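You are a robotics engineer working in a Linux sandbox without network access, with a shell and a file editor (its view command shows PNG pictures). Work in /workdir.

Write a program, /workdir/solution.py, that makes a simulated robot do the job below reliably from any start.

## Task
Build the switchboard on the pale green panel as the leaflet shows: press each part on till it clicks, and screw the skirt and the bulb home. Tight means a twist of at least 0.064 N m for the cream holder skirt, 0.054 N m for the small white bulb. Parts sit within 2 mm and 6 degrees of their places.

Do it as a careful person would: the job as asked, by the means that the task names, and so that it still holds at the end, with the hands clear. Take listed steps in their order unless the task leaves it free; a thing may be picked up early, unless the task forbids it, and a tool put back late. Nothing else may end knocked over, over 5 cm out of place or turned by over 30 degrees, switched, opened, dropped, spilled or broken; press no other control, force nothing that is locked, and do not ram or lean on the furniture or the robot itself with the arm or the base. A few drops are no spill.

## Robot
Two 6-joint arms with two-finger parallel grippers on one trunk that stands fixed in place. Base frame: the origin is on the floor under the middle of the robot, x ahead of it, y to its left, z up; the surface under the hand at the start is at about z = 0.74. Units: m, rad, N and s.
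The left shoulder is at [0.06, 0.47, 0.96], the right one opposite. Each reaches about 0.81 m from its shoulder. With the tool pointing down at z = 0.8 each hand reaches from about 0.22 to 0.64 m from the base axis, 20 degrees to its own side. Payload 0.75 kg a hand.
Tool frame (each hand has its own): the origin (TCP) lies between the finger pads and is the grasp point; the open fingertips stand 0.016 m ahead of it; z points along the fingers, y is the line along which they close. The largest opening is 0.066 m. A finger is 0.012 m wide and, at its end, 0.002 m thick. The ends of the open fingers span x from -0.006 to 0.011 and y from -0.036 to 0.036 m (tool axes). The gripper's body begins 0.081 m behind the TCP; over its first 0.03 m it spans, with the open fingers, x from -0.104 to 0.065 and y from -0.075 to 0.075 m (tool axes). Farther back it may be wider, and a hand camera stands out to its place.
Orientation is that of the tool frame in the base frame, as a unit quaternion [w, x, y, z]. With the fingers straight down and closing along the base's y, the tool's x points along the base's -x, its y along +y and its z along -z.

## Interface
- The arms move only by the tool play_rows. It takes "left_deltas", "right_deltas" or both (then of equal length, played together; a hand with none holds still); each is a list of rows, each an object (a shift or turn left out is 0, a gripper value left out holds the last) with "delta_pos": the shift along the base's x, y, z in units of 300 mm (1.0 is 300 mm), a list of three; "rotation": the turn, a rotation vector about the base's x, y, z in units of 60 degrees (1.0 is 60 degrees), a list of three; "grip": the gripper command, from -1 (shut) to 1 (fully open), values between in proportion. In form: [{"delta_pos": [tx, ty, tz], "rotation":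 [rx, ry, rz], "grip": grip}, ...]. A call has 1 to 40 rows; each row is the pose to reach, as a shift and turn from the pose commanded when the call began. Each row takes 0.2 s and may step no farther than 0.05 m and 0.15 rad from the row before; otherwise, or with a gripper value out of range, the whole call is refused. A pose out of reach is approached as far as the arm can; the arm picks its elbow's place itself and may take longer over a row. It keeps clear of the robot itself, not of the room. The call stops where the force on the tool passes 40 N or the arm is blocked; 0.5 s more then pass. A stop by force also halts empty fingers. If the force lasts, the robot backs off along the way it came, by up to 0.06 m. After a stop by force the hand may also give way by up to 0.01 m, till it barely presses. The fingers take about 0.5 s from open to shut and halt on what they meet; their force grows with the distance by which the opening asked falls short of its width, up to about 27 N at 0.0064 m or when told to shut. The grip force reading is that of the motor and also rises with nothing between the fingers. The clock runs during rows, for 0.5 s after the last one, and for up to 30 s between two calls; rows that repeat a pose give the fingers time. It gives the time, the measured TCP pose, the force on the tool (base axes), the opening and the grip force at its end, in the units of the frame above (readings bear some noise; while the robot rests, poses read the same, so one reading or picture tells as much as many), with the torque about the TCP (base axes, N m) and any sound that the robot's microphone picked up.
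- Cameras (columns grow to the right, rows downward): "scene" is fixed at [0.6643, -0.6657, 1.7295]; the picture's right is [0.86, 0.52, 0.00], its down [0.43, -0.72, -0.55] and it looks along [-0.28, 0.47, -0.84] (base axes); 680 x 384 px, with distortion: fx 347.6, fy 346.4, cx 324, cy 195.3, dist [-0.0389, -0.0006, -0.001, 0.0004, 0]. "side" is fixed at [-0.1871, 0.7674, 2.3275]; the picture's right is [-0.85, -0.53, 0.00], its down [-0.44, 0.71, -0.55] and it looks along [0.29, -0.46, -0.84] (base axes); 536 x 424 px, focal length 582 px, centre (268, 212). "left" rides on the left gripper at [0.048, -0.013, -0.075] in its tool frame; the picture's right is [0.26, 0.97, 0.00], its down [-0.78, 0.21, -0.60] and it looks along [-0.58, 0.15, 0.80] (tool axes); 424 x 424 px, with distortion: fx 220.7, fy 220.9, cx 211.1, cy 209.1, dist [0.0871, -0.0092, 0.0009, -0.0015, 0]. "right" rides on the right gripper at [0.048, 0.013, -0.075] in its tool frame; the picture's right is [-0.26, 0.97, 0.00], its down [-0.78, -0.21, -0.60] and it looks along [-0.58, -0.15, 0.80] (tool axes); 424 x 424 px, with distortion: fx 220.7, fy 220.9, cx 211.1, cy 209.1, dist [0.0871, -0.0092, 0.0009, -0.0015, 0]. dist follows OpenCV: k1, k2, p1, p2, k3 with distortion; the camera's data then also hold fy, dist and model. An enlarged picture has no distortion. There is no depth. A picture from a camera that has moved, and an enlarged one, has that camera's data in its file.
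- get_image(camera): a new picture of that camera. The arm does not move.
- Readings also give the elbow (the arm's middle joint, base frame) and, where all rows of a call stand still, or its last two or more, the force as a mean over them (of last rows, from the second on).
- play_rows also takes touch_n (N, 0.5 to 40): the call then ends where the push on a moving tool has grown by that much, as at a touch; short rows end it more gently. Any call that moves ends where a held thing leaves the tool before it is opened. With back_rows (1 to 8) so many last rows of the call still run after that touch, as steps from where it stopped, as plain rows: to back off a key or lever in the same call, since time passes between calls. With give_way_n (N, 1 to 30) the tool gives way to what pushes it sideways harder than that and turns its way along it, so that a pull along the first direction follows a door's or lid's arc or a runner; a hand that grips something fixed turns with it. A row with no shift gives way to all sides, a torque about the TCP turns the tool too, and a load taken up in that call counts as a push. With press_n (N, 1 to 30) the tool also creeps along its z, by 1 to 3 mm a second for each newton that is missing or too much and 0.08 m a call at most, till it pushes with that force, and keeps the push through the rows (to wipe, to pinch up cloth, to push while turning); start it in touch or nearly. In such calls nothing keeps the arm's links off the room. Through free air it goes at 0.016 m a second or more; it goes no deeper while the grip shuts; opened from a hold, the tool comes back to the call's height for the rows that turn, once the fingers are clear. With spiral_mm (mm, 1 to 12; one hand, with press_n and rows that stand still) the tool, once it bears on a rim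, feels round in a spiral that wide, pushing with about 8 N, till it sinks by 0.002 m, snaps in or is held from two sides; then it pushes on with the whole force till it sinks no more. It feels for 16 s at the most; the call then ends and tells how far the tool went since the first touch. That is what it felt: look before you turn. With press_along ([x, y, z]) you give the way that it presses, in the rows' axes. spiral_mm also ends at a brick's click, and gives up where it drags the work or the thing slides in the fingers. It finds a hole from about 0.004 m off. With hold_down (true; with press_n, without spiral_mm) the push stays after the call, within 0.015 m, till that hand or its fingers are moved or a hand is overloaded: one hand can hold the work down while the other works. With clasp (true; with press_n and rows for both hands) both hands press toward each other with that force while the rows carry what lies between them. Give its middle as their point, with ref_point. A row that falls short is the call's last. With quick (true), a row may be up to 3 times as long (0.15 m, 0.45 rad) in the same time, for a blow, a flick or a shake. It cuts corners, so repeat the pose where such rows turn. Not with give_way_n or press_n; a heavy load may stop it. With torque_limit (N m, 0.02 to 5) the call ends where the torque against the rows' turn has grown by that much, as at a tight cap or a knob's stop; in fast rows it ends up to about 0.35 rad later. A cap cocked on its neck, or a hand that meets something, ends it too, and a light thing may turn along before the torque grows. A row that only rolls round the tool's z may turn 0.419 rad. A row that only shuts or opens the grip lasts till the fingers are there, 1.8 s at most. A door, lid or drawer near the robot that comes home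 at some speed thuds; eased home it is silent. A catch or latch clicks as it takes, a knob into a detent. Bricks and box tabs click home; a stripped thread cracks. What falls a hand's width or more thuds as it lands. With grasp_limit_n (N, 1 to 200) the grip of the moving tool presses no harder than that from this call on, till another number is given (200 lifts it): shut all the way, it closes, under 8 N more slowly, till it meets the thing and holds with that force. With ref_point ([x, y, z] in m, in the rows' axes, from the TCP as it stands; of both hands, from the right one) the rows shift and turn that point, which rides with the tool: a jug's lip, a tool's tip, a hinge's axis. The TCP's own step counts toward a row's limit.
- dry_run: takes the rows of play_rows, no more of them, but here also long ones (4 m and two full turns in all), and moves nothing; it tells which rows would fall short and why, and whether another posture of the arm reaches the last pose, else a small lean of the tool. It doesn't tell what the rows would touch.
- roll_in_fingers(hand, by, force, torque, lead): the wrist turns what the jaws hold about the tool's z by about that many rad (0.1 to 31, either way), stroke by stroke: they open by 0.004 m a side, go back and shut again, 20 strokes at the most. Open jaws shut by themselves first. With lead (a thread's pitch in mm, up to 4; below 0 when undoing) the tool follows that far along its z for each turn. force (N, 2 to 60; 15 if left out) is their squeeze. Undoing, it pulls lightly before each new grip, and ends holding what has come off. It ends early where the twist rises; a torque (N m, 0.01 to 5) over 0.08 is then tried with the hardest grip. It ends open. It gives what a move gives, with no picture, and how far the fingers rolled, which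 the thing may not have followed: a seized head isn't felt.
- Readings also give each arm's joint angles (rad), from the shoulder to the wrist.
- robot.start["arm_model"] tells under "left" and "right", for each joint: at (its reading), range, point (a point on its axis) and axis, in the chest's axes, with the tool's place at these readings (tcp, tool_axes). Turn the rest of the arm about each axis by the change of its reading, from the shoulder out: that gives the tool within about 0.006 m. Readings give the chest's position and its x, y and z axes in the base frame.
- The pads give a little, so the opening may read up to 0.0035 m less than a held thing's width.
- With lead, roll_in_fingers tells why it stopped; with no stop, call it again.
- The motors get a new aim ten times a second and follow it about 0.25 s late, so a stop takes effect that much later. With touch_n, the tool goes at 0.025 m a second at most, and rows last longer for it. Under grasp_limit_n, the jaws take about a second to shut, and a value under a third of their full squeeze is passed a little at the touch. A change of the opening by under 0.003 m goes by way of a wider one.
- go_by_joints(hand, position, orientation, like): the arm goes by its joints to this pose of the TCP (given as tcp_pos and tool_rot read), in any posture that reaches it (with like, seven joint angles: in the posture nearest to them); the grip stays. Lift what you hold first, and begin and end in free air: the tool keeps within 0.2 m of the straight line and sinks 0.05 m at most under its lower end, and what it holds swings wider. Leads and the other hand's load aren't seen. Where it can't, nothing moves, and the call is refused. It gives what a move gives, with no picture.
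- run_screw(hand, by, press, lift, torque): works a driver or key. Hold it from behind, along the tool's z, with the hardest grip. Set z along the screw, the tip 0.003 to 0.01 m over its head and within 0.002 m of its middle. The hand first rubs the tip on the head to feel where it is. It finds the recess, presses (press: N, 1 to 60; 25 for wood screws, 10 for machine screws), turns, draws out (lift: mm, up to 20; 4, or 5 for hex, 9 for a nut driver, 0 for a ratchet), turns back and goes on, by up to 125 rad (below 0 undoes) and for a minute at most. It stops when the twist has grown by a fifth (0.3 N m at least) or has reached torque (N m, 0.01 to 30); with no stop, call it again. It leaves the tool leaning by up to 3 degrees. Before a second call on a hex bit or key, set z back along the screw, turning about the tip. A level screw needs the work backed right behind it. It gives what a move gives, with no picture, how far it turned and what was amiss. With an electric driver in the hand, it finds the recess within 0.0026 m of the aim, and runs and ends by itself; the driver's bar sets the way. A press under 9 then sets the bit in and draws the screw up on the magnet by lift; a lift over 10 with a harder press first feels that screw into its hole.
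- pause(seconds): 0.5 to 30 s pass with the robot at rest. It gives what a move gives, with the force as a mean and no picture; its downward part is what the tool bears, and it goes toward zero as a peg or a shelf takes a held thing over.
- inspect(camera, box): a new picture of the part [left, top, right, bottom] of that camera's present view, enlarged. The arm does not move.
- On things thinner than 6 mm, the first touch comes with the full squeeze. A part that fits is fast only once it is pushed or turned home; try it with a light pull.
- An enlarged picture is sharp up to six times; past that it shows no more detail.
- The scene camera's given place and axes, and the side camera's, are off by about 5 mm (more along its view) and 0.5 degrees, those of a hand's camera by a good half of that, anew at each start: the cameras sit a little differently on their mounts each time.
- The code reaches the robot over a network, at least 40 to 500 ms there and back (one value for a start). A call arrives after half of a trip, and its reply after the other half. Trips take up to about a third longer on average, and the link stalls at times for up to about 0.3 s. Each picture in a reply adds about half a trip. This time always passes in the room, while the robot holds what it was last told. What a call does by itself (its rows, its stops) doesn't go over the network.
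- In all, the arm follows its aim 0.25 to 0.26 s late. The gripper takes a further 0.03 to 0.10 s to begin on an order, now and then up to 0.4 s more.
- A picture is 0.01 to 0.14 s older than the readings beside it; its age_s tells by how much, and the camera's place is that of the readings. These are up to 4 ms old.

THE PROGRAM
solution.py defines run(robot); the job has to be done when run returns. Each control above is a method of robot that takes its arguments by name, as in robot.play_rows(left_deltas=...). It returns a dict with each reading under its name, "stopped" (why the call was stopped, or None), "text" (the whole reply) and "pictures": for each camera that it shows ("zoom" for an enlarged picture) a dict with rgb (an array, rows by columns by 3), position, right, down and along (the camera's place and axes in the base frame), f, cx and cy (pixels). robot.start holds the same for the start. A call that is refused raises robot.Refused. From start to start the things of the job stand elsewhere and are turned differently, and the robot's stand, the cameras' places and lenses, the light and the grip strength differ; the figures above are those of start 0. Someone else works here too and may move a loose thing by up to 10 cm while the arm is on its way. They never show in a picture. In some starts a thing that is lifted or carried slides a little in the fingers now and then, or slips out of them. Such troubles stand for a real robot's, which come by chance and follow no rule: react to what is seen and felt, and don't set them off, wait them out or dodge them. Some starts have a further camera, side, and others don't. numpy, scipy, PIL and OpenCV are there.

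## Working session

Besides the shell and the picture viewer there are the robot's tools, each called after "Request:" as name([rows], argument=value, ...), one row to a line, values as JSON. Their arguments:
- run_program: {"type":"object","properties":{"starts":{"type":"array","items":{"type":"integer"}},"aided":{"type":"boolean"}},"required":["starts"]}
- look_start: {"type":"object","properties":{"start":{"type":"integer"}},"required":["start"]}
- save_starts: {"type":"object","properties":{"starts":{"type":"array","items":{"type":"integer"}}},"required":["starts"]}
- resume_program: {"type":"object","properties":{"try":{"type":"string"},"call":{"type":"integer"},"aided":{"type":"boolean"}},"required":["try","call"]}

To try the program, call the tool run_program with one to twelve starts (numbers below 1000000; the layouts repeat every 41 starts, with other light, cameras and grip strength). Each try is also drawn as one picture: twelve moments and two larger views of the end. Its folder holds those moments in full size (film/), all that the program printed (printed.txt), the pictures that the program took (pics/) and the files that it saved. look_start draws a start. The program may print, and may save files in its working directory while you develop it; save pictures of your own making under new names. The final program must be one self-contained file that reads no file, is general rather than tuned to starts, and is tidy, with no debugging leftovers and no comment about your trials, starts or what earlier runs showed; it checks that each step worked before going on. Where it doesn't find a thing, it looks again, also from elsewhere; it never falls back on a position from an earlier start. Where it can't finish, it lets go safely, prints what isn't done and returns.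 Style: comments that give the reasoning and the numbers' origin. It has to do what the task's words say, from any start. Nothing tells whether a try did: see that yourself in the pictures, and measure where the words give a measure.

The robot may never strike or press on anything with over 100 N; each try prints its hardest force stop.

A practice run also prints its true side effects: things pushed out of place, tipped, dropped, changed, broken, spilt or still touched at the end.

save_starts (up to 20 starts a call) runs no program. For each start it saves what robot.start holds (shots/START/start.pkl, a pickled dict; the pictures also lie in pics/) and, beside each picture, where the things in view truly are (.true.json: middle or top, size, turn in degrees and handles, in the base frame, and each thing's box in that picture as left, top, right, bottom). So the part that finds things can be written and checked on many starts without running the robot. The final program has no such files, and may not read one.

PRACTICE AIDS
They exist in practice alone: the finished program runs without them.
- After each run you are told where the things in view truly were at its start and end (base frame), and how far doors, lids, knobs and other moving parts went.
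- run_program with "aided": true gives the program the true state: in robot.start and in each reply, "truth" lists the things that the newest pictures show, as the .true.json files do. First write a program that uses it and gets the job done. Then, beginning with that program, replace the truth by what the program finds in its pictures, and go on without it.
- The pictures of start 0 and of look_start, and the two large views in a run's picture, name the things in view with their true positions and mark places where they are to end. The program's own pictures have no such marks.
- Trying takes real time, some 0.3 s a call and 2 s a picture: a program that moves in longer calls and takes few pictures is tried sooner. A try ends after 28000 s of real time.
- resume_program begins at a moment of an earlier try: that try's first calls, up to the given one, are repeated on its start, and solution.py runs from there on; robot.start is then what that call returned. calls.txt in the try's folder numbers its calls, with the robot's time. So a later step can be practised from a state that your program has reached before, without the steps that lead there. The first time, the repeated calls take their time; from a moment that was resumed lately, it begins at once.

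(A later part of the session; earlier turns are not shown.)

View /workdir/view/end040.png

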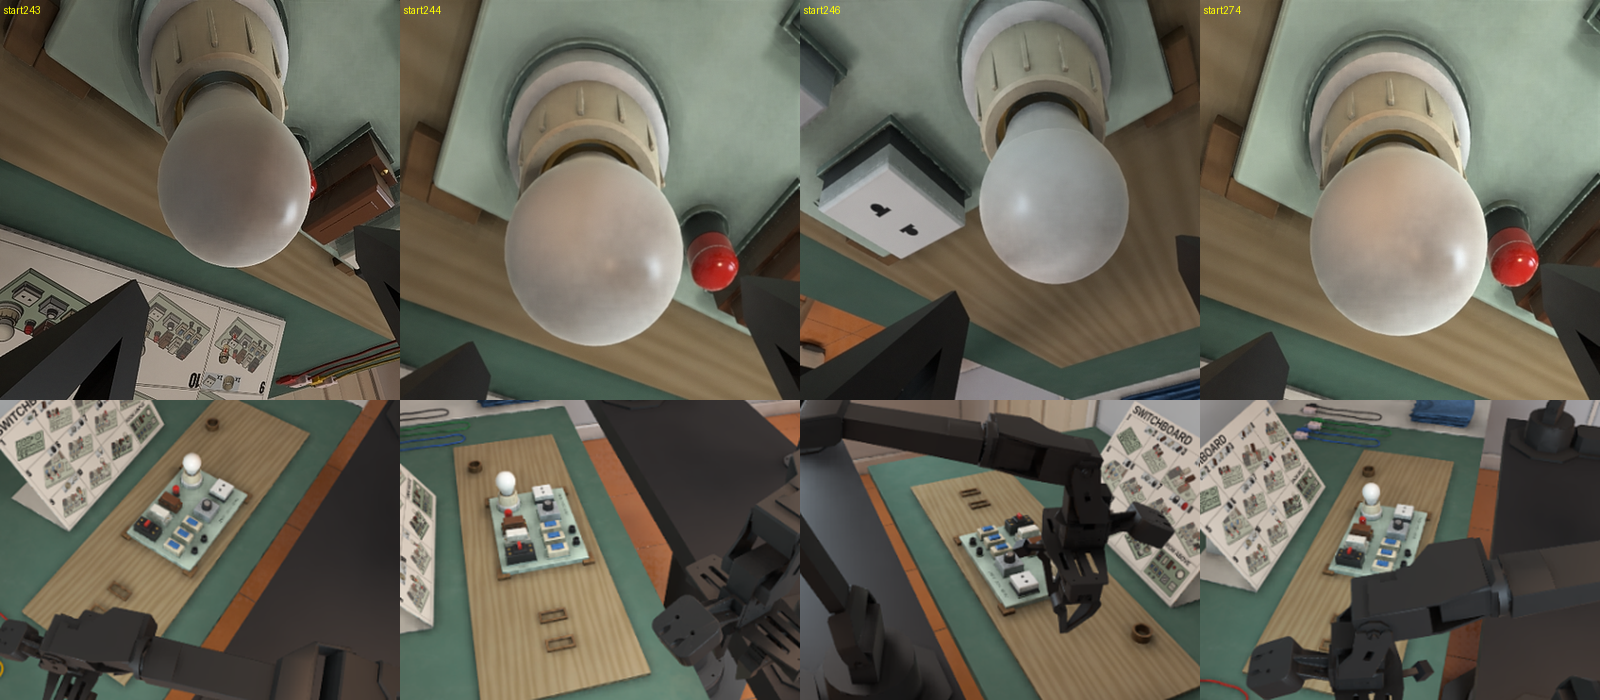

